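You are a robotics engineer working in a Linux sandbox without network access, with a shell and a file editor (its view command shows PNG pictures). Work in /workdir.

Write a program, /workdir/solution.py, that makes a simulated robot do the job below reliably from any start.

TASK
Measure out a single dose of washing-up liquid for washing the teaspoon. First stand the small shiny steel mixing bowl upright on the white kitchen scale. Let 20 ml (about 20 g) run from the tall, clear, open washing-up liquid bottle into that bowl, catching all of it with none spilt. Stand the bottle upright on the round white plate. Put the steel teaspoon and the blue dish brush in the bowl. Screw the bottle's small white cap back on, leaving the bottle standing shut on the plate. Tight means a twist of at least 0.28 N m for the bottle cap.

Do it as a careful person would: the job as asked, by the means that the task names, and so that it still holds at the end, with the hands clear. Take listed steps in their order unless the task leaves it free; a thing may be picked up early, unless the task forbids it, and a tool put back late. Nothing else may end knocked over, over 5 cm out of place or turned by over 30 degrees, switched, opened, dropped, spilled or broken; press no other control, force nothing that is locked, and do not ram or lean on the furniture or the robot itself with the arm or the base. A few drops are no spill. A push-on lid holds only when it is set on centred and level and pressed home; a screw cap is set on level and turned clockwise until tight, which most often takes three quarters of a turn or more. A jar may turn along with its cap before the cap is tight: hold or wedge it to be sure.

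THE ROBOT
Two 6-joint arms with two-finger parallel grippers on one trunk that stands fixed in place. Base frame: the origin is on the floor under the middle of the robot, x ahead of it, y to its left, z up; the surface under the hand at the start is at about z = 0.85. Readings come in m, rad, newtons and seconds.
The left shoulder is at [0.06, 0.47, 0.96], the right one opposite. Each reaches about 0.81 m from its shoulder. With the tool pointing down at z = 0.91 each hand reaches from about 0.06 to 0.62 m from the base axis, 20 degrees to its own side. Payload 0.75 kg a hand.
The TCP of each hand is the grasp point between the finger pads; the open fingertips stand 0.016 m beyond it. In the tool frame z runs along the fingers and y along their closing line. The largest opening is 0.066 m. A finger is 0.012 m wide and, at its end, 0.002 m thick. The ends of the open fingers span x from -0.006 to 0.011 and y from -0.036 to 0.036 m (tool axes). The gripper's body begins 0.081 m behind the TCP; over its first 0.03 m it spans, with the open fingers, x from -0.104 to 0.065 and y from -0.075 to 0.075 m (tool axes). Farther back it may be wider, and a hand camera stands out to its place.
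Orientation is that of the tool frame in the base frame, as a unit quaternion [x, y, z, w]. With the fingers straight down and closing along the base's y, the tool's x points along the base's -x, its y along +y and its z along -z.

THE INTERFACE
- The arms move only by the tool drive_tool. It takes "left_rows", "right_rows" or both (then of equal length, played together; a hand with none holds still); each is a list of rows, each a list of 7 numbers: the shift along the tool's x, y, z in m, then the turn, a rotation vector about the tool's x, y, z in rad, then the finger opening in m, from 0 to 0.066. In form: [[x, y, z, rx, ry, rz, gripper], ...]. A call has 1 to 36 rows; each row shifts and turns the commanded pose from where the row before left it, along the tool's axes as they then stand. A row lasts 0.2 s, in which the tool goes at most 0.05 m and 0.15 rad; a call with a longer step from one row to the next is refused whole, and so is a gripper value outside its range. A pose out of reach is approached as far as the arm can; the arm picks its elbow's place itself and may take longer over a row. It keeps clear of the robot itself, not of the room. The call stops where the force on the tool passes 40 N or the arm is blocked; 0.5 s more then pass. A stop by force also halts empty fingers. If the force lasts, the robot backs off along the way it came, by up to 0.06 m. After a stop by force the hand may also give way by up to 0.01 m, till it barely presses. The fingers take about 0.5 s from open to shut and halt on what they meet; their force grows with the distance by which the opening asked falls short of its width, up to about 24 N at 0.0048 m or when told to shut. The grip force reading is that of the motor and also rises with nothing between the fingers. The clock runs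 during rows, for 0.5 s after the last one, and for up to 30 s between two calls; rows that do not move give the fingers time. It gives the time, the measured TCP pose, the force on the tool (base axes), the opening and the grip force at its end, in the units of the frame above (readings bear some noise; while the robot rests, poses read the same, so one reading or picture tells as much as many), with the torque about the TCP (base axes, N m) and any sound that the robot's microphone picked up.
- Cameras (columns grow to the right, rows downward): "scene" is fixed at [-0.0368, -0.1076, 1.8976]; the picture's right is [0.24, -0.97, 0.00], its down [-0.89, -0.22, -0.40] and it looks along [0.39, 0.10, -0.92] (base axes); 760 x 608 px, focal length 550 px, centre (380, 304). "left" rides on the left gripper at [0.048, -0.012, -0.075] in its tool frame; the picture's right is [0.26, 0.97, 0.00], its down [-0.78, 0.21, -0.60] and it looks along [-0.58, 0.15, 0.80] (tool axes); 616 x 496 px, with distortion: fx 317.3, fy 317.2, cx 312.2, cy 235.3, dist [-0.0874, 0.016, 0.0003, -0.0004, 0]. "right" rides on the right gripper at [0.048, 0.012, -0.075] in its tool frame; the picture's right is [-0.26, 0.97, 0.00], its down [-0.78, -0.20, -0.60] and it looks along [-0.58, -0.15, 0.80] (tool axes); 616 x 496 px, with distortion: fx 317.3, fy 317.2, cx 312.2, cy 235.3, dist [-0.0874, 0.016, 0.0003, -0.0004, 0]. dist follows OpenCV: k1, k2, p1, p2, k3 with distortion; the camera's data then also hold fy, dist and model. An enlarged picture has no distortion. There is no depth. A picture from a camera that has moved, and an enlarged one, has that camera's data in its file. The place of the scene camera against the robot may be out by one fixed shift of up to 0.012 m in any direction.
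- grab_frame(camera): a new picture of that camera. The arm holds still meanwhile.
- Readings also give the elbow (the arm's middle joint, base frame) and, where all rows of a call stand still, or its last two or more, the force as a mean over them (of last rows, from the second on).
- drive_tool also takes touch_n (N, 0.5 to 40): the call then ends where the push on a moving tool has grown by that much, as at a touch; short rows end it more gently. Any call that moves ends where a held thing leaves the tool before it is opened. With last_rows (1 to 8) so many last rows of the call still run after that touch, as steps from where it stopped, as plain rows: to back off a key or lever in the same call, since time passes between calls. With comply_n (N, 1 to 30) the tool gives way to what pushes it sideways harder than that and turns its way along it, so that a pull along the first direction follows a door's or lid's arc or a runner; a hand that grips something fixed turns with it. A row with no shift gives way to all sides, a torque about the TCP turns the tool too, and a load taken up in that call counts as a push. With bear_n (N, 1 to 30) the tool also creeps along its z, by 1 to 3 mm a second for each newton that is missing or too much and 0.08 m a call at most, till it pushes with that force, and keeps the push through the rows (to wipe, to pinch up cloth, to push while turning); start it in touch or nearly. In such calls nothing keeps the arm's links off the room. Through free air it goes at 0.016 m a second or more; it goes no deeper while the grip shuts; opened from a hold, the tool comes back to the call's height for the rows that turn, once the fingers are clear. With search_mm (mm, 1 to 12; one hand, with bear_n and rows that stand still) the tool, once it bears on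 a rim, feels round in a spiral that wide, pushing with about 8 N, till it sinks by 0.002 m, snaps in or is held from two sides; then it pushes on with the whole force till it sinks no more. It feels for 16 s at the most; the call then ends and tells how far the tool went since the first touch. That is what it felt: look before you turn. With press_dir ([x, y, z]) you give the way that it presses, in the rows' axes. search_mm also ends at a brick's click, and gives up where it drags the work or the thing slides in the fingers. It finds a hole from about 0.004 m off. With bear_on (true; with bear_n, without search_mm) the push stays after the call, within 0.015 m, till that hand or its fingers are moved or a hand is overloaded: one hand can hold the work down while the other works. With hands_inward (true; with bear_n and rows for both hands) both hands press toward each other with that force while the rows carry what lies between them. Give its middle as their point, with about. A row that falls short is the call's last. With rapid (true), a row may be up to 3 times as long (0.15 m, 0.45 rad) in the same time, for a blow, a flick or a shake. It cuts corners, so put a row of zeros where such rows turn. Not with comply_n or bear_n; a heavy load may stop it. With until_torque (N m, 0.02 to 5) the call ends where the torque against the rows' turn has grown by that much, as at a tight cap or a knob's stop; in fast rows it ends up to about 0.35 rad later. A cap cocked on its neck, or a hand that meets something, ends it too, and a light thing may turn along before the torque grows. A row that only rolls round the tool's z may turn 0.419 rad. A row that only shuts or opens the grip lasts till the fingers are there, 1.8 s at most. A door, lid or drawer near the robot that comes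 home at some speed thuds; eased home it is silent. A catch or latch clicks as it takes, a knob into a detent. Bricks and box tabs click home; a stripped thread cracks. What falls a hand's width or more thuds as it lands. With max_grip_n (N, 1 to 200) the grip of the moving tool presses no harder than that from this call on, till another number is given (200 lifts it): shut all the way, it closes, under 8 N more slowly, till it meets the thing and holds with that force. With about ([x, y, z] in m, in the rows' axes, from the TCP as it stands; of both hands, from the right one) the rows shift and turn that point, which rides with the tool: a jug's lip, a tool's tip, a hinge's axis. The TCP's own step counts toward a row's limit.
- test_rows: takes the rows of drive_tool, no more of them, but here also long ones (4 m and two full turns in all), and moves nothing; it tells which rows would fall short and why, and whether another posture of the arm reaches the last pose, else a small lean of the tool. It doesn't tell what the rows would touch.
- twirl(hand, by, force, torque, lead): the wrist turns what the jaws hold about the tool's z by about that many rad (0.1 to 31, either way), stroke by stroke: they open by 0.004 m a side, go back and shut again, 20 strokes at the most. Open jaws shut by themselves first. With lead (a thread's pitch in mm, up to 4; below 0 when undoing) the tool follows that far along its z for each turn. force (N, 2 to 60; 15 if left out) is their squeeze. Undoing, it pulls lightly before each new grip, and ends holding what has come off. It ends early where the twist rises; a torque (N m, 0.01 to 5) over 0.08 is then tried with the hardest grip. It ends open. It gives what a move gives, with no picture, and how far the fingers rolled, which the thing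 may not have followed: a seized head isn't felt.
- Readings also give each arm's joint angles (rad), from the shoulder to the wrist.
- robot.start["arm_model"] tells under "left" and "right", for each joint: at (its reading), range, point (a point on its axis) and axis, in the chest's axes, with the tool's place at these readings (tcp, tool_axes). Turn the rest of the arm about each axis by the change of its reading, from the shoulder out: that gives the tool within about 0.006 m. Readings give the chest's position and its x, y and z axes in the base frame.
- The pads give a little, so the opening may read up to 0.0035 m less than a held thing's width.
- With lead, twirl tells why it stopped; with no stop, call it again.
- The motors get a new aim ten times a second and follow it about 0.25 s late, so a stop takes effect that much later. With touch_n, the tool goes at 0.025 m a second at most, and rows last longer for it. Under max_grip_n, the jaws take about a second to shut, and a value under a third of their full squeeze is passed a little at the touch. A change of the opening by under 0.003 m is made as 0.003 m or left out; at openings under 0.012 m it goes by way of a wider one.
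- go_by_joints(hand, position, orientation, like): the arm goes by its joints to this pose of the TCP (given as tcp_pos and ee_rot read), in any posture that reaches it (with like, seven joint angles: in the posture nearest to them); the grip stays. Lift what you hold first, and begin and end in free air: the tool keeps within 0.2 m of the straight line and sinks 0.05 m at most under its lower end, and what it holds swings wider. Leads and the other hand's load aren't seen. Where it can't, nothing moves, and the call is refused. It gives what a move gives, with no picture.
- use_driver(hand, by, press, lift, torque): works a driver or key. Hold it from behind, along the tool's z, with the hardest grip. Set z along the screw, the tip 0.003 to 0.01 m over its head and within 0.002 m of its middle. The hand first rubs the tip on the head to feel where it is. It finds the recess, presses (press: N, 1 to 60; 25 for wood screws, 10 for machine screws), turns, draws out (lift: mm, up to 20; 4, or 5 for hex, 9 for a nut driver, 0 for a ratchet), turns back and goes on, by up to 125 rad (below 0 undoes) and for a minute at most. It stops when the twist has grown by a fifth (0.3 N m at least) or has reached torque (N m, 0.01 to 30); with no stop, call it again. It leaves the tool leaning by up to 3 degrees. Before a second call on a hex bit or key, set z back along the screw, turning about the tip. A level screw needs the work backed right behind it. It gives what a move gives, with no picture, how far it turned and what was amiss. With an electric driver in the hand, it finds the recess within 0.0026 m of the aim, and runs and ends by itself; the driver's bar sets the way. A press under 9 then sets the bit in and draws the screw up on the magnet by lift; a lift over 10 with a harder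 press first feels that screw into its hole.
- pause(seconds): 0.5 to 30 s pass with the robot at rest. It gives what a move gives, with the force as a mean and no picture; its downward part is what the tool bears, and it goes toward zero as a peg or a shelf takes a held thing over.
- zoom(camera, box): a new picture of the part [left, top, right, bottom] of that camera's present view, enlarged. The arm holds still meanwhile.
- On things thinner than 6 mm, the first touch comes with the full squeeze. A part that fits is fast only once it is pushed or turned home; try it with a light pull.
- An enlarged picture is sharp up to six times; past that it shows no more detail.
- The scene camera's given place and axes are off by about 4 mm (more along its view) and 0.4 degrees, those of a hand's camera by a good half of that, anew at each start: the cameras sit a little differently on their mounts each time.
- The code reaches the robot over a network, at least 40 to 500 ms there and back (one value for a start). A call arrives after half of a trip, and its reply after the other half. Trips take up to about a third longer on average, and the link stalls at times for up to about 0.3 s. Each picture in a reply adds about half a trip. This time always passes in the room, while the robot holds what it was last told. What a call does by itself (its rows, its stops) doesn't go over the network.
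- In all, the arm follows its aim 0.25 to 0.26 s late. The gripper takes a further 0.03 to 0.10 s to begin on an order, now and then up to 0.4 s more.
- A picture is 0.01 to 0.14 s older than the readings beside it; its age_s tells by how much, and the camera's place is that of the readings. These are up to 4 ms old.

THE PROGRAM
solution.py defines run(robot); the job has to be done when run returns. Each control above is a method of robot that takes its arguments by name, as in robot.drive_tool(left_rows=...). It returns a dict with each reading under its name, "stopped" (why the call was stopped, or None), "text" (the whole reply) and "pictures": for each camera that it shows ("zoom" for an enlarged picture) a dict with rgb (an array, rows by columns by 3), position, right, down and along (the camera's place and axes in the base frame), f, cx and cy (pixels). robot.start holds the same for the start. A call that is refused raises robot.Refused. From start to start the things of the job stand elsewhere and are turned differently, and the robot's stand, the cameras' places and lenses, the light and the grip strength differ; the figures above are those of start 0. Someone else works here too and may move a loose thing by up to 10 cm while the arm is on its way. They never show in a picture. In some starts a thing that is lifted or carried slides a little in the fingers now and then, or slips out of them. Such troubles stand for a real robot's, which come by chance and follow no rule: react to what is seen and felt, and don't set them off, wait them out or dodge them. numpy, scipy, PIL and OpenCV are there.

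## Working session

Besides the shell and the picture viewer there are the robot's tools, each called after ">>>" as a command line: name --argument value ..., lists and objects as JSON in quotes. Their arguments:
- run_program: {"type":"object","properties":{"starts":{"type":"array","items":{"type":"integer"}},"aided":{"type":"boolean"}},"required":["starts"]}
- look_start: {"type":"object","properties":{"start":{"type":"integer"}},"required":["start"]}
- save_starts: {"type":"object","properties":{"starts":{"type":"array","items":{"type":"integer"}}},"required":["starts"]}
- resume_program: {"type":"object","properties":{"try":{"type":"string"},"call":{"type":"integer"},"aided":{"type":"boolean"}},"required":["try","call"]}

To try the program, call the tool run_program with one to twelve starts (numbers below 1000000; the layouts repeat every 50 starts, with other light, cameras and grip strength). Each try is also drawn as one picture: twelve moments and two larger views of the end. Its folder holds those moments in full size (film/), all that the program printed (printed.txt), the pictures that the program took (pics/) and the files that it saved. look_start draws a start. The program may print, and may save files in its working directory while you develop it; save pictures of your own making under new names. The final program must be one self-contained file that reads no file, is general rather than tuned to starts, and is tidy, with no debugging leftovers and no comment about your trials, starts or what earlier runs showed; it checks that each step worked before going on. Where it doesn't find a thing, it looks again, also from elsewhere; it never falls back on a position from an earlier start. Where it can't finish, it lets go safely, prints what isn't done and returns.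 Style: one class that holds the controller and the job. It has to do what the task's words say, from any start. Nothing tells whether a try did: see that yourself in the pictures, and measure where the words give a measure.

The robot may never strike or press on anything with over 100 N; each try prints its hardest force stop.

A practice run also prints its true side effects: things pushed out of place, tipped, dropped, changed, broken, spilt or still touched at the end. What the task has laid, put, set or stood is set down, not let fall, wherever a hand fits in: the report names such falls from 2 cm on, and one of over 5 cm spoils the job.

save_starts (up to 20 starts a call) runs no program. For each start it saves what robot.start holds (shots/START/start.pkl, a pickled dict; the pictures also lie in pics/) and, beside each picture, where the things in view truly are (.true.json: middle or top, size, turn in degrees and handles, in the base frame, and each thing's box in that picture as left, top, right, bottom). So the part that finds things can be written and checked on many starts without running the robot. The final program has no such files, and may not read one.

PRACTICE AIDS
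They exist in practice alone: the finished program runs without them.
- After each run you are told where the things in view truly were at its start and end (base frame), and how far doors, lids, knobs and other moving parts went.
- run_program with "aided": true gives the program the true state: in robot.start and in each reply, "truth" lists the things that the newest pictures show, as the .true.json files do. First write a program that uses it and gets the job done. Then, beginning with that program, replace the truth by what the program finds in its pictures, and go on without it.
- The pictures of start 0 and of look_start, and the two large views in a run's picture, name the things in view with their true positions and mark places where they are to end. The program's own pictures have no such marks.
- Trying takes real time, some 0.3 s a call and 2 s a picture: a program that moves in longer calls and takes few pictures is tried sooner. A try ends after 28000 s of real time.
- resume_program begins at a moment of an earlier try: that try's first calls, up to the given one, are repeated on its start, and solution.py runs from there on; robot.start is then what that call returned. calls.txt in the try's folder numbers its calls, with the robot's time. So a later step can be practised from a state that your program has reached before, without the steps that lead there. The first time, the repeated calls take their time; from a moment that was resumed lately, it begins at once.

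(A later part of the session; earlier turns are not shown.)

```bash
cd /workdir; f() { sed 's/\[ /[/g; s/  */ /g' | cut -c1-250; }; echo "=== 0"; sed -n '/STEP dose/,$p' runs/017_start0/log.txt | f | tail -22; echo "=== 13 near"; sed -n '/STEP near/,/STEP stage/p' runs/017_start13/log.txt | f | head -42; echo "=== 13 spoon"; sed -n '/STEP spoon/,$p' runs/017_start13/log.txt | f | head -16
```

```text
=== 0
 raise RuntimeError(f"the {hand} arm has no way to do it")
RuntimeError: the right arm has no way to do it

During handling of the above exception, another exception occurred:

Traceback (most recent call last):
 File "solution.py", line 1329, in play
 try: f()
 ~^^
 File "solution.py", line 1008, in dose
 self.take_bottle()
 ~~~~~~~~~~~~~~~~^^
 File "solution.py", line 980, in take_bottle
 self.turn_bottle(self.bearing(self.found["bottle"][:3] - SHOULDER["right"]))
 ~~~~~~~~~~~~~~~~^^^^^^^^^^^^^^^^^^^^^^^^^^^^^^^^^^^^^^^^^^^^^^^^^^^^^^^^^^^^
 File "solution.py", line 965, in turn_bottle
 self.check_grip("right", "bottle", 0.018, 0.036)
 ~~~~~~~~~~~~~~~^^^^^^^^^^^^^^^^^^^^^^^^^^^^^^^^^
 File "solution.py", line 810, in check_grip
 raise RuntimeError(f"the {name} isn't held")
RuntimeError: the bottle isn't held

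=== 13 near
[84 122.9 r162] ==== STEP near
[86 122.9 r164] choose cost 0.00 best 0.00 2 q [0.26 0.3 1.6 0. 1.24 1.26] room 0.012 0.0s
[87 128.5 r169] drive 19 r p [0.4812 -0.3629 0.9364] err [4.6 -1.6 4.4] [-0.2 -0.6 0.3] q [0.25 0.31 1.58 -0.01 1.25 1.25] F [-15.5, -4.3, -2.3] T [-0.07, 0.34, -0.06] gap 0.0661 0
[90 131.6 r173] drive 5 r p [0.4811 -0.3583 0.8884] err [4.5 3. 6.4] [0.7 -1.3 -0.4] q [0.26 0.36 1.67 0.01 1.09 1.27] F [4.6, -0.1, 7.3] T [-0.21, 0.42, 0.05] gap 0.0661 0
[91 132.4 r175] drive 1 r p [0.4781 -0.3603 0.8834] err [1.1 0.3 1.9] [0. -0.4 -0.2] q [0.26 0.37 1.67 -0. 1.1 1.27] F [2.7, -0.7, 3.7] T [0.22, -0.43, -0.03] gap 0.0661 0
[92 133.3 r176] drive 1 r p [0.4764 -0.3604 0.8826] err [-0.4 0.3 0.6] [0.1 -0. -0.2] q [0.26 0.37 1.67 0. 1.1 1.27] F [3.5, 0.9, 5.0] T [-0.01, -0.29, 0.04] gap 0.0661 0
[93 134.2 r177] drive 1 r p [0.4758 -0.3605 0.8792] err [-0.8 0.7 0.2] [-0.1 0.5 -0.2] q [0.26 0.38 1.68 0. 1.1 1.27] F [2.2, 0.5, 5.8] T [-0.22, 0.39, -0.01] gap 0.0661 0
[94 135.3 r178] drive 1 r p [0.4758 -0.3602 0.8759] err [-0.8 1. -0.1] [0.2 -0.1 0.1] q [0.26 0.38 1.69 0. 1.08 1.26] F [-1.2, -1.4, 2.8] T [0.11, -0.14, -0.05] gap 0.0661 0
[95 136.2 r180] drive 1 r p [0.4765 -0.3604 0.8751] err [-0.1 0.8 2.1] [0. -0.3 0. ] q [0.26 0.38 1.69 -0. 1.07 1.26] F [3.2, 0.4, 6.4] T [-0.06, 0.46, -0.04] gap 0.0661 0
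[96 137.0 r181] drive 1 r p [0.4764 -0.3604 0.8736] err [-0.2 0.8 3.6] [0. -0.2 0. ] q [0.26 0.38 1.69 -0. 1.07 1.26] F [-1.0, -1.3, 8.0] T [-0.11, 0.42, -0.07] gap 0.0658 0
[98 146.0 r195] drive 38 r p [0.3897 -0.2185 0.8729] err [8.1 -7.3 8.9] [0.2 -1.3 0.3] q [0.66 0.32 1.78 -0.01 1.02 1.66] F [-3.0, -11.7, 13.1] T [0.08, 0.24, 0.15] gap 0.0658 0
[99 147.9 r198] drive 6 r p [0.3795 -0.2128 0.932 ] err [-2.1 -1.6 -2. ] [-0.2 0.4 0.6] q [0.68 0.24 1.68 0. 1.22 1.67] F [-0.1, -1.4, -9.9] T [0.23, -0.39, 0.09] gap 0.0661 0
[100 154.0 r204] drive 26 r p [0.1994 -0.6274 1.1553] err [-0.6 2.6 -4.7] [1. -0.7 0.2] q [-0.86 -0.43 1.67 0.02 1.91 -0.01] F [4.0, -3.4, -4.0] T [-0.38, -0.3, 0.03] gap 0.0661 0
[102 154.0 r206] choose cost 0.00 best 0.00 2 q [0.62 0.25 1.67 0. 1.22 -1.19] room 0.012 0.0s
[103 160.3 r213] drive 25 r p [0.4027 -0.2249 0.9372] err [5.4 3.3 5.2] [0.3 -1.1 -0.6] q [0.62 0.26 1.65 -0.01 1.22 -1.18] F [-3.2, -2.0, 3.5] T [-0.22, 0.43, -0.09] gap 0.0661 0
[106 163.4 r217] drive 5 r p [0.3974 -0.2269 0.8838] err [0.1 1.3 1.8] [-0.2 -0.1 0. ] q [0.63 0.32 1.74 -0. 1.08 -1.19] F [2.8, 1.6, 6.5] T [-0.31, 0.26, 0.01] gap 0.0661 0
[107 164.3 r218] drive 1 r p [0.3961 -0.2264 0.8818] err [-1.4 1.6 0.1] [-0.1 -0.2 0.4] q [0.63 0.32 1.75 -0. 1.07 -1.19] F [3.8, 2.2, 6.6] T [-0.38, 0.31, -0.01] gap 0.0661 0
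[108 165.2 r219] drive 1 r p [0.3958 -0.2264 0.8815] err [-2.1 1.5 -0.8] [-0.1 0. 0.3] q [0.63 0.32 1.75 -0. 1.07 -1.19] F [0.5, 0.4, 3.1] T [0.29, -0.31, 0.05] gap 0.0661 0
[109 166.0 r220] drive 1 r p [0.3947 -0.2271 0.8813] err [-2.8 0.8 -0.6] [-0.3 0.4 0.3] q [0.63 0.32 1.75 -0. 1.08 -1.19] F [-9.0, -6.4, 0.7] T [0.32, -0.37, 0.0] gap 0.0661 0
[110 166.9 r221] drive 1 r p [0.3954 -0.2261 0.8817] err [-2.1 2. 0.5] [-0. 0.3 0.5] q [0.63 0.33 1.74 0. 1.08 -1.2 ] F [-13.4, -9.2, 0.2] T [-0.22, 0.2, -0.04] gap 0.0661 0
[111 167.8 r222] drive 1 r p [0.3962 -0.2258 0.8817] err [-1.3 1.8 0.4] [0.1 -0.1 0.5] q [0.63 0.33 1.74 0. 1.08 -1.2 ] F [-11.6, -6.7, 0.9] T [-0.18, 0.35, -0.08] gap 0.0661 0
[112 168.7 r223] drive 1 r p [0.3965 -0.2259 0.8818] err [-1.4 1.5 -0. ] [0.1 -0. 0.5] q [0.63 0.33 1.74 0. 1.08 -1.2 ] F [-5.6, -3.7, 0.2] T [0.13, -0.16, -0.07] gap 0.0661 0
[113 169.5 r224] drive 1 r p [0.396 -0.2277 0.882 ] err [-2.1 0.4 0.3] [-0.4 0.2 0.3] q [0.63 0.33 1.74 -0. 1.08 -1.19] F [-10.2, -7.8, -1.4] T [0.34, -0.28, 0.01] gap 0.0661 0
[114 170.4 r225] drive 1 r p [0.3968 -0.2276 0.8791] err [-0.5 0.6 0.1] [-0.2 -0.1 0.1] q [0.62 0.33 1.75 -0. 1.06 -1.19] F [5.5, 3.8, 4.6] T [-0.27, 0.37, 0.0] gap 0.0661 0
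[115 171.3 r226] drive 1 r p [0.3962 -0.2271 0.8759] err [-1.1 1.1 -0.1] [0.2 -0. 0.1] q [0.62 0.33 1.76 0. 1.05 -1.19] F [1.5, 2.9, 7.2] T [-0.38, 0.3, -0.03] gap 0.0661 0
[116 172.2 r227] drive 1 r p [0.396 -0.2275 0.8726] err [-1.3 0.7 -0.4] [-0. 0.3 0.1] q [0.62 0.34 1.76 0. 1.05 -1.19] F [-2.6, 0.9, 6.2] T [-0.25, 0.38, -0.06] gap 0.0661 0
[117 173.0 r228] drive 1 r p [0.3969 -0.2271 0.8723] err [-0.4 1.1 2.3] [0.1 0. 0. ] q [0.62 0.34 1.76 0. 1.04 -1.19] F [2.2, 3.6, 11.8] T [-0.37, 0.7, -0.1] gap 0.0661 0
[118 173.9 r229] drive 1 r p [0.397 -0.2272 0.8723] err [-0.3 1. 5.3] [0.1 -0.2 -0.1] q [0.62 0.34 1.76 -0. 1.04 -1.19] F [7.5, 5.6, 20.9] T [-0.5, 1.22, -0.16] gap 0.0661 0
[119 176.0 r233] drive 7 r p [0.3972 -0.2167 0.8727] err [4.9 -8.5 8.7] [-0.3 -0.6 0.2] q [0.65 0.35 1.74 -0.01 1.05 -1.16] F [-9.9, -16.3, 10.9] T [0.28, 0.12, 0.11] gap 0.0661 0
[120 177.9 r235] drive 6 r p [0.3897 -0.2105 0.93 ] err [-2.6 -2.3 -4. ] [-0.7 1. 0.1] q [0.67 0.28 1.63 0. 1.25 -1.15] F [0.0, -2.3, -9.9] T [0.19, -0.34, 0.12] gap 0.0661 0
[121 183.8 r241] drive 26 r p [0.2006 -0.6264 1.1537] err [0.6 3.6 -6.3] [1.8 -0. 1.1] q [-0.86 -0.42 1.67 0.02 1.92 -0.02] F [6.3, -5.5, 3.1] T [-0.41, -0.23, 0.02] gap 0.0661 0
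[123 183.8 r243] choose cost 0.00 best 0.00 2 q [0.65 0.25 1.68 0. 1.22 -1.39] room 0.012 0.0s
[124 190.4 r250] drive 26 r p [0.3922 -0.2222 0.9357] err [3.1 -1. 3.7] [0.1 -0.4 -0.1] q [0.64 0.24 1.67 -0. 1.22 -1.39] F [-0.6, -0.7, 5.7] T [-0.17, 0.37, -0.1] gap 0.0661 0
[127 193.5 r255] drive 5 r p [0.392 -0.2191 0.8843] err [2.8 2.1 2.3] [0.2 -0.5 -0.4] q [0.65 0.32 1.75 -0. 1.07 -1.38] F [4.3, 1.1, 5.8] T [-0.38, 0.3, 0.02] gap 0.0661 0
[128 194.3 r256] drive 1 r p [0.3881 -0.2209 0.8807] err [-1.3 -0.3 -1. ] [0.2 0.1 -0.1] q [0.65 0.32 1.76 0. 1.06 -1.38] F [3.7, 2.0, 2.1] T [0.2, -0.37, 0.05] gap 0.0661 0
[129 195.2 r257] drive 1 r p [0.3887 -0.2204 0.8804] err [-0.4 0.8 1.4] [0.2 -0.1 0.1] q [0.65 0.32 1.76 0. 1.06 -1.39] F [0.7, 1.1, 6.1] T [-0.27, 0.39, -0.1] gap 0.0661 0
[130 196.1 r258] drive 1 r p [0.3901 -0.2195 0.8776] err [1. 1.7 1.6] [0.4 -0.3 0.1] q [0.65 0.32 1.77 0. 1.05 -1.39] F [2.9, 1.3, 6.9] T [-0.23, 0.36, -0.06] gap 0.0661 0
[131 197.0 r260] drive 1 r p [0.3893 -0.2203 0.8742] err [0.2 0.9 1.2] [0.1 -0.5 -0.6] q [0.65 0.33 1.77 -0. 1.03 -1.37] F [4.1, 2.8, 6.0] T [-0.26, 0.41, -0.07] gap 0.0661 0
[132 197.8 r261] drive 1 r p [0.3885 -0.2199 0.8727] err [-0.6 1.3 2.7] [0.1 -0.4 0.4] q [0.65 0.33 1.77 -0. 1.03 -1.39] F [-7.1, -5.7, 5.5] T [0.08, -0.22, 0.03] gap 0.0661 0
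[133 198.7 r262] drive 1 r p [0.3887 -0.2199 0.8726] err [-0.4 1.3 5.6] [0.1 -0.4 0.4] q [0.65 0.33 1.78 -0. 1.03 -1.39] F [0.5, 0.0, 17.4] T [-0.69, 0.85, 0.03] gap 0.0661 0
[134 200.4 r264] drive 5 r p [0.3882 -0.2165 0.8725] err [4. -5.3 8.5] [0.1 -0.6 -0.5] q [0.66 0.33 1.77 -0.01 1.03 -1.36] F [-9.4, -14.6, 11.2] T [0.07, 0.16, 0.04] gap 0.0661 0
[135 202.3 r267] drive 6 r p [0.3813 -0.2123 0.9307] err [-2.8 -1.1 -3.3] [-0.4 0.7 -0.5] q [0.68 0.26 1.67 0. 1.23 -1.35] F [-1.1, -2.3, -9.5] T [0.26, -0.43, 0.11] gap 0.0661 0
=== 13 spoon
[295 407.9 r1022] ==== STEP spoon
[297 407.9 r1025] choose cost 0.31 best 0.00 126 q [0.96 0.85 0.68 -0.02 1.5 1.73] room 0.022 0.0s
[298 416.7 r1037] drive 32 l p [0.4029 -0.0051 0.9216] err [3.4 2.6 -1.9] [0.4 -0.9 0.1] q [0.96 0.85 0.69 -0.03 1.49 1.73] F [-17.8, 26.0, -5.4] T [0.32, 0.12, 0.01] gap 0.0661 0
[301 419.8 r1043] drive 5 l p [0.3999 -0.0075 0.8751] err [0.4 0.2 -1.4] [0.5 0.1 0.1] q [0.96 0.88 0.8 -0.02 1.37 1.73] F [4.3, -4.8, 5.5] T [0.22, 0.2, -0.05] gap 0.0261 0
[302 420.7 r1045] drive 1 l p [0.3969 -0.0085 0.8732] err [-2.6 -0.9 -1.3] [0.2 -0.1 0.1] q [0.96 0.87 0.82 -0.02 1.35 1.74] F [20.5, -28.6, 0.7] T [0.19, 0.24, -0.05] gap 0.0261 0
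[303 421.6 r1046] drive 1 l p [0.3959 -0.0117 0.8785] err [-4. -3.6 4.1] [-0.2 -0.3 0.1] q [0.97 0.87 0.81 -0.02 1.35 1.74] F [-0.7, 2.4, -8.2] T [-0.3, -0.07, 0.0] gap 0.0261 0
[304 422.4 r1048] drive 1 l p [0.396 -0.0099 0.8739] err [-3.4 -2. -0.2] [0.1 -0.2 0.2] q [0.97 0.87 0.83 -0.02 1.34 1.74] F [19.2, -28.8, -0.4] T [0.23, 0.24, 0.06] gap 0.0261 0
[305 423.3 r1049] drive 1 l p [0.3992 -0.0063 0.8738] err [-0.6 1.5 -0.2] [0.5 0. 0.1] q [0.96 0.87 0.83 -0.02 1.35 1.73] F [1.5, -2.6, -6.9] T [-0.25, -0.18, 0.0] gap 0.0261 0
[306 424.2 r1050] drive 1 l p [0.4027 -0.0081 0.8751] err [3.2 -0.4 2.6] [-0.4 -0.6 0.2] q [0.96 0.87 0.83 -0.02 1.33 1.73] F [-2.2, 1.9, -0.9] T [0.03, 0.03, 0.06] gap 0.0261 0
[307 425.5 r1053] fingers 0 l p [0.403 -0.0076 0.8777] q [0.95 0.86 0.82 -0.02 1.34 1.73] F [-10.5, 14.0, -3.0] T [-0.2, -0.15, 0.05] gap 0.0000 20
[307 425.5 r1053] FAILED spoon Traceback (most recent call last):
 File "solution.py", line 1329, in play
 try: f()
 ~^^
 File "solution.py", line 1322, in <lambda>
 return [('survey',s.survey),('bowl',s.stand_bowl),('near',s.bring_plate_near),('stage',s.lay_cap_ready),('dose',s.dose),('stand',s.stand_bottle),('spoon',lambda:s.put_in_bowl('spoon',-0.012,0.001,0,0.026,0.001,0.014)),('brush',lambda:s.put_in_bowl('
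```

```bash
cd /workdir; f() { sed 's/\[ /[/g; s/  */ /g' | cut -c1-220; }; echo "=== 0"; sed -n '/STEP dose/,/FAILED/p' runs/017_start0/log.txt | f | tail -8; echo "=== 8 shut"; sed -n '/STEP shut/,/FAILED/p' runs/017_start8/log.txt | f | tail -34;  echo "=== 4 shut"; sed -n '/held cap/,/TWIST/p' runs/017_start4/log.txt | f
```

```text
=== 0
[119 181.5 r242] drive 7 r p [0.5033 -0.0442 1.1296] err [-0.7 -1.2 -4.4] [-0.9 0.1 0.3] q [0.5 0.45 1.36 -1.42 -0.96 1.29] F [-16.8, -10.2, -2.3] T [0.1, -0.04, 0.41] gap 0.0660 0
[120 182.3 r242] drive 1 r p [0.5043 -0.0433 1.131 ] err [-0.2 -0.8 -2.3] [-0.8 0.1 0.2] q [0.5 0.45 1.35 -1.42 -0.96 1.29] F [-16.4, -10.6, -4.0] T [0.25, 0.01, 0.4] gap 0.0660 0
[121 183.2 r243] drive 1 r p [0.5033 -0.0419 1.1329] err [-1.4 1. -0.8] [-0.2 -0.3 0. ] q [0.5 0.45 1.35 -1.41 -0.96 1.28] F [-5.4, -3.6, -0.6] T [-0.07, -0.05, 0.13] gap 0.0660 0
[122 184.2 r244] drive 1 r p [0.5021 -0.0416 1.1333] err [-2.9 1.4 -1.2] [-0.2 -0.3 0.5] q [0.5 0.45 1.35 -1.41 -0.97 1.28] F [-13.2, -5.3, -0.9] T [-0.27, -0.05, -0.43] gap 0.0660 0
[123 185.1 r245] drive 1 r p [0.503 -0.0418 1.1345] err [-2. 1.4 0. ] [0.2 0.1 0.2] q [0.5 0.45 1.35 -1.4 -0.96 1.29] F [-12.4, -7.5, -2.2] T [0.17, -0.02, 0.39] gap 0.0660 0
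[124 186.0 r246] drive 1 r p [0.5038 -0.0417 1.1339] err [-1.1 1.4 -0.3] [0.1 0.5 -0. ] q [0.5 0.46 1.35 -1.4 -0.96 1.29] F [-10.7, -6.4, -2.1] T [0.19, 0.03, 0.3] gap 0.0660 0
[125 187.5 r252] fingers 0 r p [0.5047 -0.0418 1.1353] q [0.5 0.46 1.35 -1.4 -0.96 1.29] F [-7.3, -3.2, 0.2] T [0.04, 0.0, -0.19] gap 0.0116 24
[125 187.5 r252] FAILED dose Traceback (most recent call last):
=== 8 shut
[288 376.8 r1007] drive 41 l p [0.2849 -0.1068 0.9805] err [0.9 2.3 -0.5] [0.3 -0.2 -0.2] q [1.19 0.53 1.8 -0.06 -0.76 0.04] F [2.3, -2.9, 6.3] T [0.34, 0.11, 0.02] gap 0.0654 0
[291 381.0 r1017] drive 12 l p [0.3111 -0.1878 0.9788] err [-1.9 1.2 -2.2] [0.9 -0.2 -0.4] q [1.2 0.75 1.37 -0.06 -0.53 0.04] F [-8.0, 19.0, 3.7] T [-0.34, -0.08, 0.07] gap 0.0654 0
[292 382.2 r1021] fingers 0 l p [0.3113 -0.1888 0.9794] q [1.2 0.76 1.36 -0.05 -0.54 0.03] F [-5.5, 14.9, 3.1] T [-0.23, -0.12, -0.02] gap 0.0414 32
[292 382.2 r1021] choose cost 0.00 best 0.00 7 q [0.5 0.7 0.96 -0. 1.48 -0. ] room 0.013 0.0s
[293 387.4 r1035] drive 23 r p [0.5323 -0.213 0.9277] err [0.3 -0. 3.7] [-0.6 -0.6 -0.7] q [0.5 0.69 0.96 -0.01 1.48 0.02] F [-21.8, -12.3, -3.4] T [-0.25, 0.33, 0.01] gap 0.0660 0
[296 390.4 r1045] drive 6 r p [0.5303 -0.2093 0.8699] err [-1.7 3.7 0.9] [0. 0.1 0.2] q [0.51 0.74 1.07 0. 1.33 0. ] F [4.8, 2.5, 5.3] T [-0.27, 0.32, 0.0] gap 0.0660 0
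[297 391.2 r1047] drive 1 r p [0.5299 -0.2097 0.8679] err [-2.3 3.5 -0.2] [0. 0.1 0.3] q [0.51 0.74 1.08 0. 1.33 0. ] F [-2.8, -0.9, 4.8] T [-0.02, 0.18, -0.02] gap 0.0660 0
[298 392.0 r1050] drive 1 r p [0.5302 -0.211 0.8679] err [-2.1 2. 0.1] [-0.4 -0. 0.4] q [0.51 0.74 1.07 -0.01 1.33 0. ] F [-20.7, -11.1, -3.2] T [0.31, -0.34, 0.02] gap 0.0660 0
[299 392.8 r1052] drive 1 r p [0.5302 -0.2097 0.8686] err [-2.2 3.3 0.2] [-0. 0. 0.3] q [0.51 0.74 1.07 -0. 1.33 0. ] F [-17.9, -9.6, -1.2] T [0.0, -0.19, 0.02] gap 0.0660 0
[300 393.6 r1054] drive 1 r p [0.5303 -0.2096 0.8687] err [-2.3 3.5 0.4] [0.1 0. 0.3] q [0.51 0.74 1.07 0. 1.33 0. ] F [-13.2, -7.3, -0.3] T [0.0, -0.18, 0.0] gap 0.0660 0
[301 394.4 r1056] drive 1 r p [0.5304 -0.2096 0.8687] err [-2. 3.2 0.5] [0.1 -0. 0.3] q [0.51 0.74 1.07 0. 1.33 0. ] F [-11.4, -5.6, -1.2] T [-0.03, -0.17, -0.03] gap 0.0660 0
[302 395.2 r1058] drive 1 r p [0.5306 -0.2109 0.8696] err [-1.9 1.8 1.1] [-0.3 0.1 0.5] q [0.51 0.74 1.07 -0. 1.34 -0. ] F [-20.7, -11.6, -2.1] T [0.31, -0.37, 0.02] gap 0.0660 0
[303 396.0 r1060] drive 1 r p [0.5311 -0.2096 0.8698] err [-1.1 3. 1. ] [0.1 -0.1 0.4] q [0.51 0.74 1.07 0. 1.33 -0. ] F [-0.5, 0.2, 4.4] T [-0.28, 0.35, -0.03] gap 0.0660 0
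[304 396.8 r1063] drive 1 r p [0.5311 -0.2097 0.8692] err [-1. 2.8 0.6] [0.1 -0.2 0.4] q [0.51 0.74 1.07 -0. 1.33 -0. ] F [-6.9, -4.5, 1.4] T [0.24, -0.28, 0.02] gap 0.0660 0
[305 398.1 r1067] fingers 0 r p [0.5309 -0.2099 0.8684] q [0.51 0.75 1.07 -0. 1.33 -0. ] F [-8.1, -3.8, 2.2] T [0.04, -0.2, 0.0] gap 0.0315 33
[306 399.7 r1071] drive 5 r p [0.5303 -0.211 0.9193] err [-0.9 -1.3 0. ] [-0.2 0.3 0.1] q [0.51 0.71 0.97 -0. 1.48 -0. ] F [-2.0, -1.6, -8.6] T [0.18, -0.36, -0.04] gap 0.0315 32
[306 399.7 r1071] choose cost 0.00 best 0.00 1 q [0.85 0.06 1.06 -0. 2.02 -2.83] room 0.047 0.0s
[307 406.4 r1090] drive 30 r p [0.286 -0.2074 1.1854] err [-2.3 0.4 -0.8] [-0.3 -0.5 -0.1] q [0.86 0.05 1.07 -0.01 2.01 -2.83] F [11.7, 13.7, 11.7] T [0.42, -0.23, 0.05] gap 0.0315 32
[313 408.9 r1101] held cap [-0.0036 0.001 0.0179] [0.0009 -0.0033 0.0192]
[314 410.7 r1106] drive 4 r p [0.3067 -0.187 1.1803] err [-5.8 2.2 -2. ] [-0.4 -0.1 1. ] q [0.86 0.16 0.94 -0.01 2.04 -2.85] F [-12.3, -13.9, -17.5] T [0.27, -0.37, -0.06] gap 0.0315 32
[315 411.6 r1109] drive 2 r p [0.3117 -0.187 1.1723] err [-0.8 2.3 -1. ] [-0.1 -0. 0.3] q [0.84 0.16 0.98 -0. 2. -2.85] F [13.0, 16.4, 15.6] T [-0.36, 0.23, -0.05] gap 0.0315 32
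[316 412.4 r1111] drive 1 r p [0.3111 -0.1889 1.1732] err [-1.9 0.4 0.2] [-0.1 0.2 0. ] q [0.84 0.16 0.98 0. 2.01 -2.85] F [0.7, 2.1, -7.4] T [0.3, -0.33, 0.03] gap 0.0315 32
[317 413.2 r1113] drive 1 r p [0.312 -0.1901 1.1749] err [-0.6 -1. 2.1] [0.1 -0.2 0. ] q [0.84 0.15 0.98 -0. 2.01 -2.85] F [-1.4, -0.1, -7.9] T [-0.27, 0.34, 0.0] gap 0.0315 32
[318 414.0 r1116] drive 1 r p [0.3131 -0.1893 1.1752] err [0.9 -0.6 2.1] [0.3 -0.6 -0.1] q [0.84 0.15 0.98 -0. 2. -2.85] F [10.9, 13.5, 12.0] T [-0.09, 0.04, -0.04] gap 0.0315 32
[319 414.8 r1119] drive 1 r p [0.3128 -0.19 1.1729] err [-0.1 -0.7 0.4] [0.1 0. -0.1] q [0.84 0.15 0.99 0. 2. -2.85] F [11.3, 13.4, 12.7] T [0.0, -0.12, -0.05] gap 0.0315 32
[320 415.6 r1121] drive 1 r p [0.3123 -0.1903 1.1729] err [-0.2 -1.2 -0.2] [0.1 -0. 0.1] q [0.84 0.15 0.99 0. 2. -2.85] F [-9.0, -11.7, -14.9] T [0.36, -0.27, -0.04] gap 0.0315 32
[321 416.4 r1123] drive 1 r p [0.3122 -0.1886 1.173 ] err [-0.5 0.5 -0.2] [-0.3 -0. 0.1] q [0.84 0.16 0.98 -0. 2.01 -2.85] F [-12.0, -14.7, -17.3] T [0.39, -0.27, 0.1] gap 0.0315 32
[322 417.2 r1125] drive 1 r p [0.3123 -0.1885 1.173 ] err [-1. 0.2 0.1] [-0.1 -0.1 -0.1] q [0.84 0.16 0.98 -0. 2.01 -2.85] F [-10.8, -11.4, -14.9] T [0.31, -0.3, 0.08] gap 0.0315 32
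[323 418.0 r1127] drive 1 r p [0.3124 -0.1885 1.1732] err [-0.8 0.3 0.3] [-0. -0.2 -0.1] q [0.84 0.16 0.98 -0. 2.01 -2.85] F [-10.4, -10.9, -14.3] T [0.29, -0.3, -0.01] gap 0.0315 32
[324 418.8 r1129] drive 1 r p [0.3122 -0.1897 1.1709] err [-0.4 -0.4 0.7] [0.3 -0. -0.2] q [0.84 0.15 1. 0. 1.99 -2.85] F [12.4, 16.2, 15.2] T [-0.39, 0.2, -0.07] gap 0.0315 32
[325 419.6 r1131] drive 1 r p [0.3122 -0.1903 1.168 ] err [-0.4 -1. 0.7] [-0.1 -0. 0. ] q [0.84 0.14 1.02 -0. 1.98 -2.85] F [13.4, 15.3, 16.4] T [-0.27, 0.33, 0.01] gap 0.0315 31
[326 420.4 r1134] drive 1 r p [0.3117 -0.1905 1.1679] err [-0.8 -1.3 3.6] [0.3 -0.4 0.1] q [0.84 0.13 1.03 -0. 1.97 -2.85] F [13.9, 13.1, 18.1] T [-0.22, 0.34, 0.08] gap 0.0315 32
[327 421.6 r1137] drive 3 r p [0.3116 -0.1895 1.1822] err [-0.9 -0.3 -0. ] [-0.2 0. -0.3] q [0.84 0.17 0.92 -0. 2.05 -2.84] F [-12.4, -15.7, -18.3] T [0.36, -0.21, 0.06] gap 0.0315 32
[327 421.6 r1137] FAILED shut Traceback (most recent call last):
=== 4 shut
[330 486.3 r1288] held cap [0.0041 0.0031 0.0181] [0.0005 0.0005 0.0187]
[331 487.9 r1292] drive 3 r p [0.3762 -0.2618 1.1815] err [-1. 1.3 -0.3] [-0.2 -0.1 0.4] q [0.58 0.18 0.92 -0. 2.04 -2.85] F [-14.8, -9.3, -16.0] T [0.2, -0.34, -0.04] gap 0.0317 24
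[332 489.0 r1295] drive 2 r p [0.3773 -0.2621 1.1716] err [0.1 1. -1.1] [-0.1 -0.1 -0. ] q [0.58 0.16 0.98 -0. 2. -2.84] F [15.8, 11.9, 13.8] T [-0.25, 0.27, -0.01] gap 0.0317 24
[333 489.9 r1297] drive 1 r p [0.3772 -0.2631 1.1721] err [-0.3 0.1 -0.9] [-0.1 -0. 0. ] q [0.58 0.16 0.98 -0. 2. -2.84] F [6.0, 4.6, -1.3] T [-0.21, 0.17, -0.08] gap 0.0317 24
[334 490.8 r1298] drive 1 r p [0.3775 -0.2628 1.1689] err [0.3 0.3 -0.8] [-0. -0.1 -0.1] q [0.58 0.15 1. -0. 1.99 -2.84] F [15.6, 11.8, 13.0] T [-0.33, 0.25, -0.05] gap 0.0317 24
[335 491.7 r1300] drive 1 r p [0.3765 -0.2634 1.1679] err [-0.7 -0.3 1.2] [0.2 -0.3 -0. ] q [0.58 0.14 1.02 0. 1.97 -2.84] F [15.7, 10.1, 14.6] T [-0.31, 0.27, -0.03] gap 0.0317 24
[336 492.6 r1302] drive 1 r p [0.3752 -0.2641 1.1668] err [-2. -1. 3.1] [0.3 -0.5 -0.2] q [0.58 0.13 1.04 0. 1.96 -2.84] F [10.7, 6.2, 9.9] T [-0.07, 0.07, 0.02] gap 0.0317 24
[337 493.5 r1304] drive 1 r p [0.3763 -0.264 1.1609] err [-0.9 -0.9 0.1] [-0.1 -0.1 -0.1] q [0.58 0.13 1.06 -0. 1.95 -2.84] F [2.6, -0.5, 8.2] T [-0.14, 0.36, 0.06] gap 0.0317 24
[338 494.4 r1305] drive 1 r p [0.3772 -0.2637 1.1561] err [0. -0.6 -1.7] [-0.2 -0. -0.1] q [0.58 0.13 1.08 -0. 1.93 -2.84] F [1.5, -1.7, 4.5] T [-0.08, 0.18, 0.02] gap 0.0317 24
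[339 495.3 r1307] drive 1 r p [0.3769 -0.2633 1.1517] err [-0.3 -0.2 -3. ] [-0.3 0.5 -0.2] q [0.58 0.13 1.09 0. 1.93 -2.84] F [16.3, 8.7, 12.6] T [-0.37, 0.19, 0.03] gap 0.0317 24
[340 496.2 r1309] drive 1 r p [0.3763 -0.2638 1.1514] err [-0.9 -0.7 -0.4] [-0. 0.1 -0. ] q [0.58 0.12 1.11 0. 1.91 -2.84] F [16.5, 10.1, 12.4] T [-0.58, 0.38, -0.05] gap 0.0317 24
[341 497.2 r1311] drive 1 r p [0.3752 -0.2643 1.1515] err [-2. -1.2 2.7] [0.3 -0.4 -0. ] q [0.58 0.11 1.12 0. 1.9 -2.84] F [15.6, 9.9, 14.8] T [-0.59, 0.37, -0.08] gap 0.0317 24
[342 498.1 r1313] drive 1 r p [0.3756 -0.2643 1.1512] err [-1.6 -1.2 5.5] [0.4 -0.9 0.1] q [0.58 0.1 1.13 -0. 1.89 -2.84] F [11.5, 6.1, 26.1] T [-0.25, 0.46, 0.02] gap 0.0317 24
[343 499.4 r1316] drive 3 r p [0.3756 -0.2637 1.1508] err [-0.5 0.3 0.1] [0.1 -0.1 0.4] q [0.58 0.1 1.13 -0. 1.89 -2.55] F [0.3, -0.3, 10.4] T [-0.16, -0.24, 0.02] gap 0.0317 24
[343 499.4 r1316] TWIST 0.000 left -0.030
```

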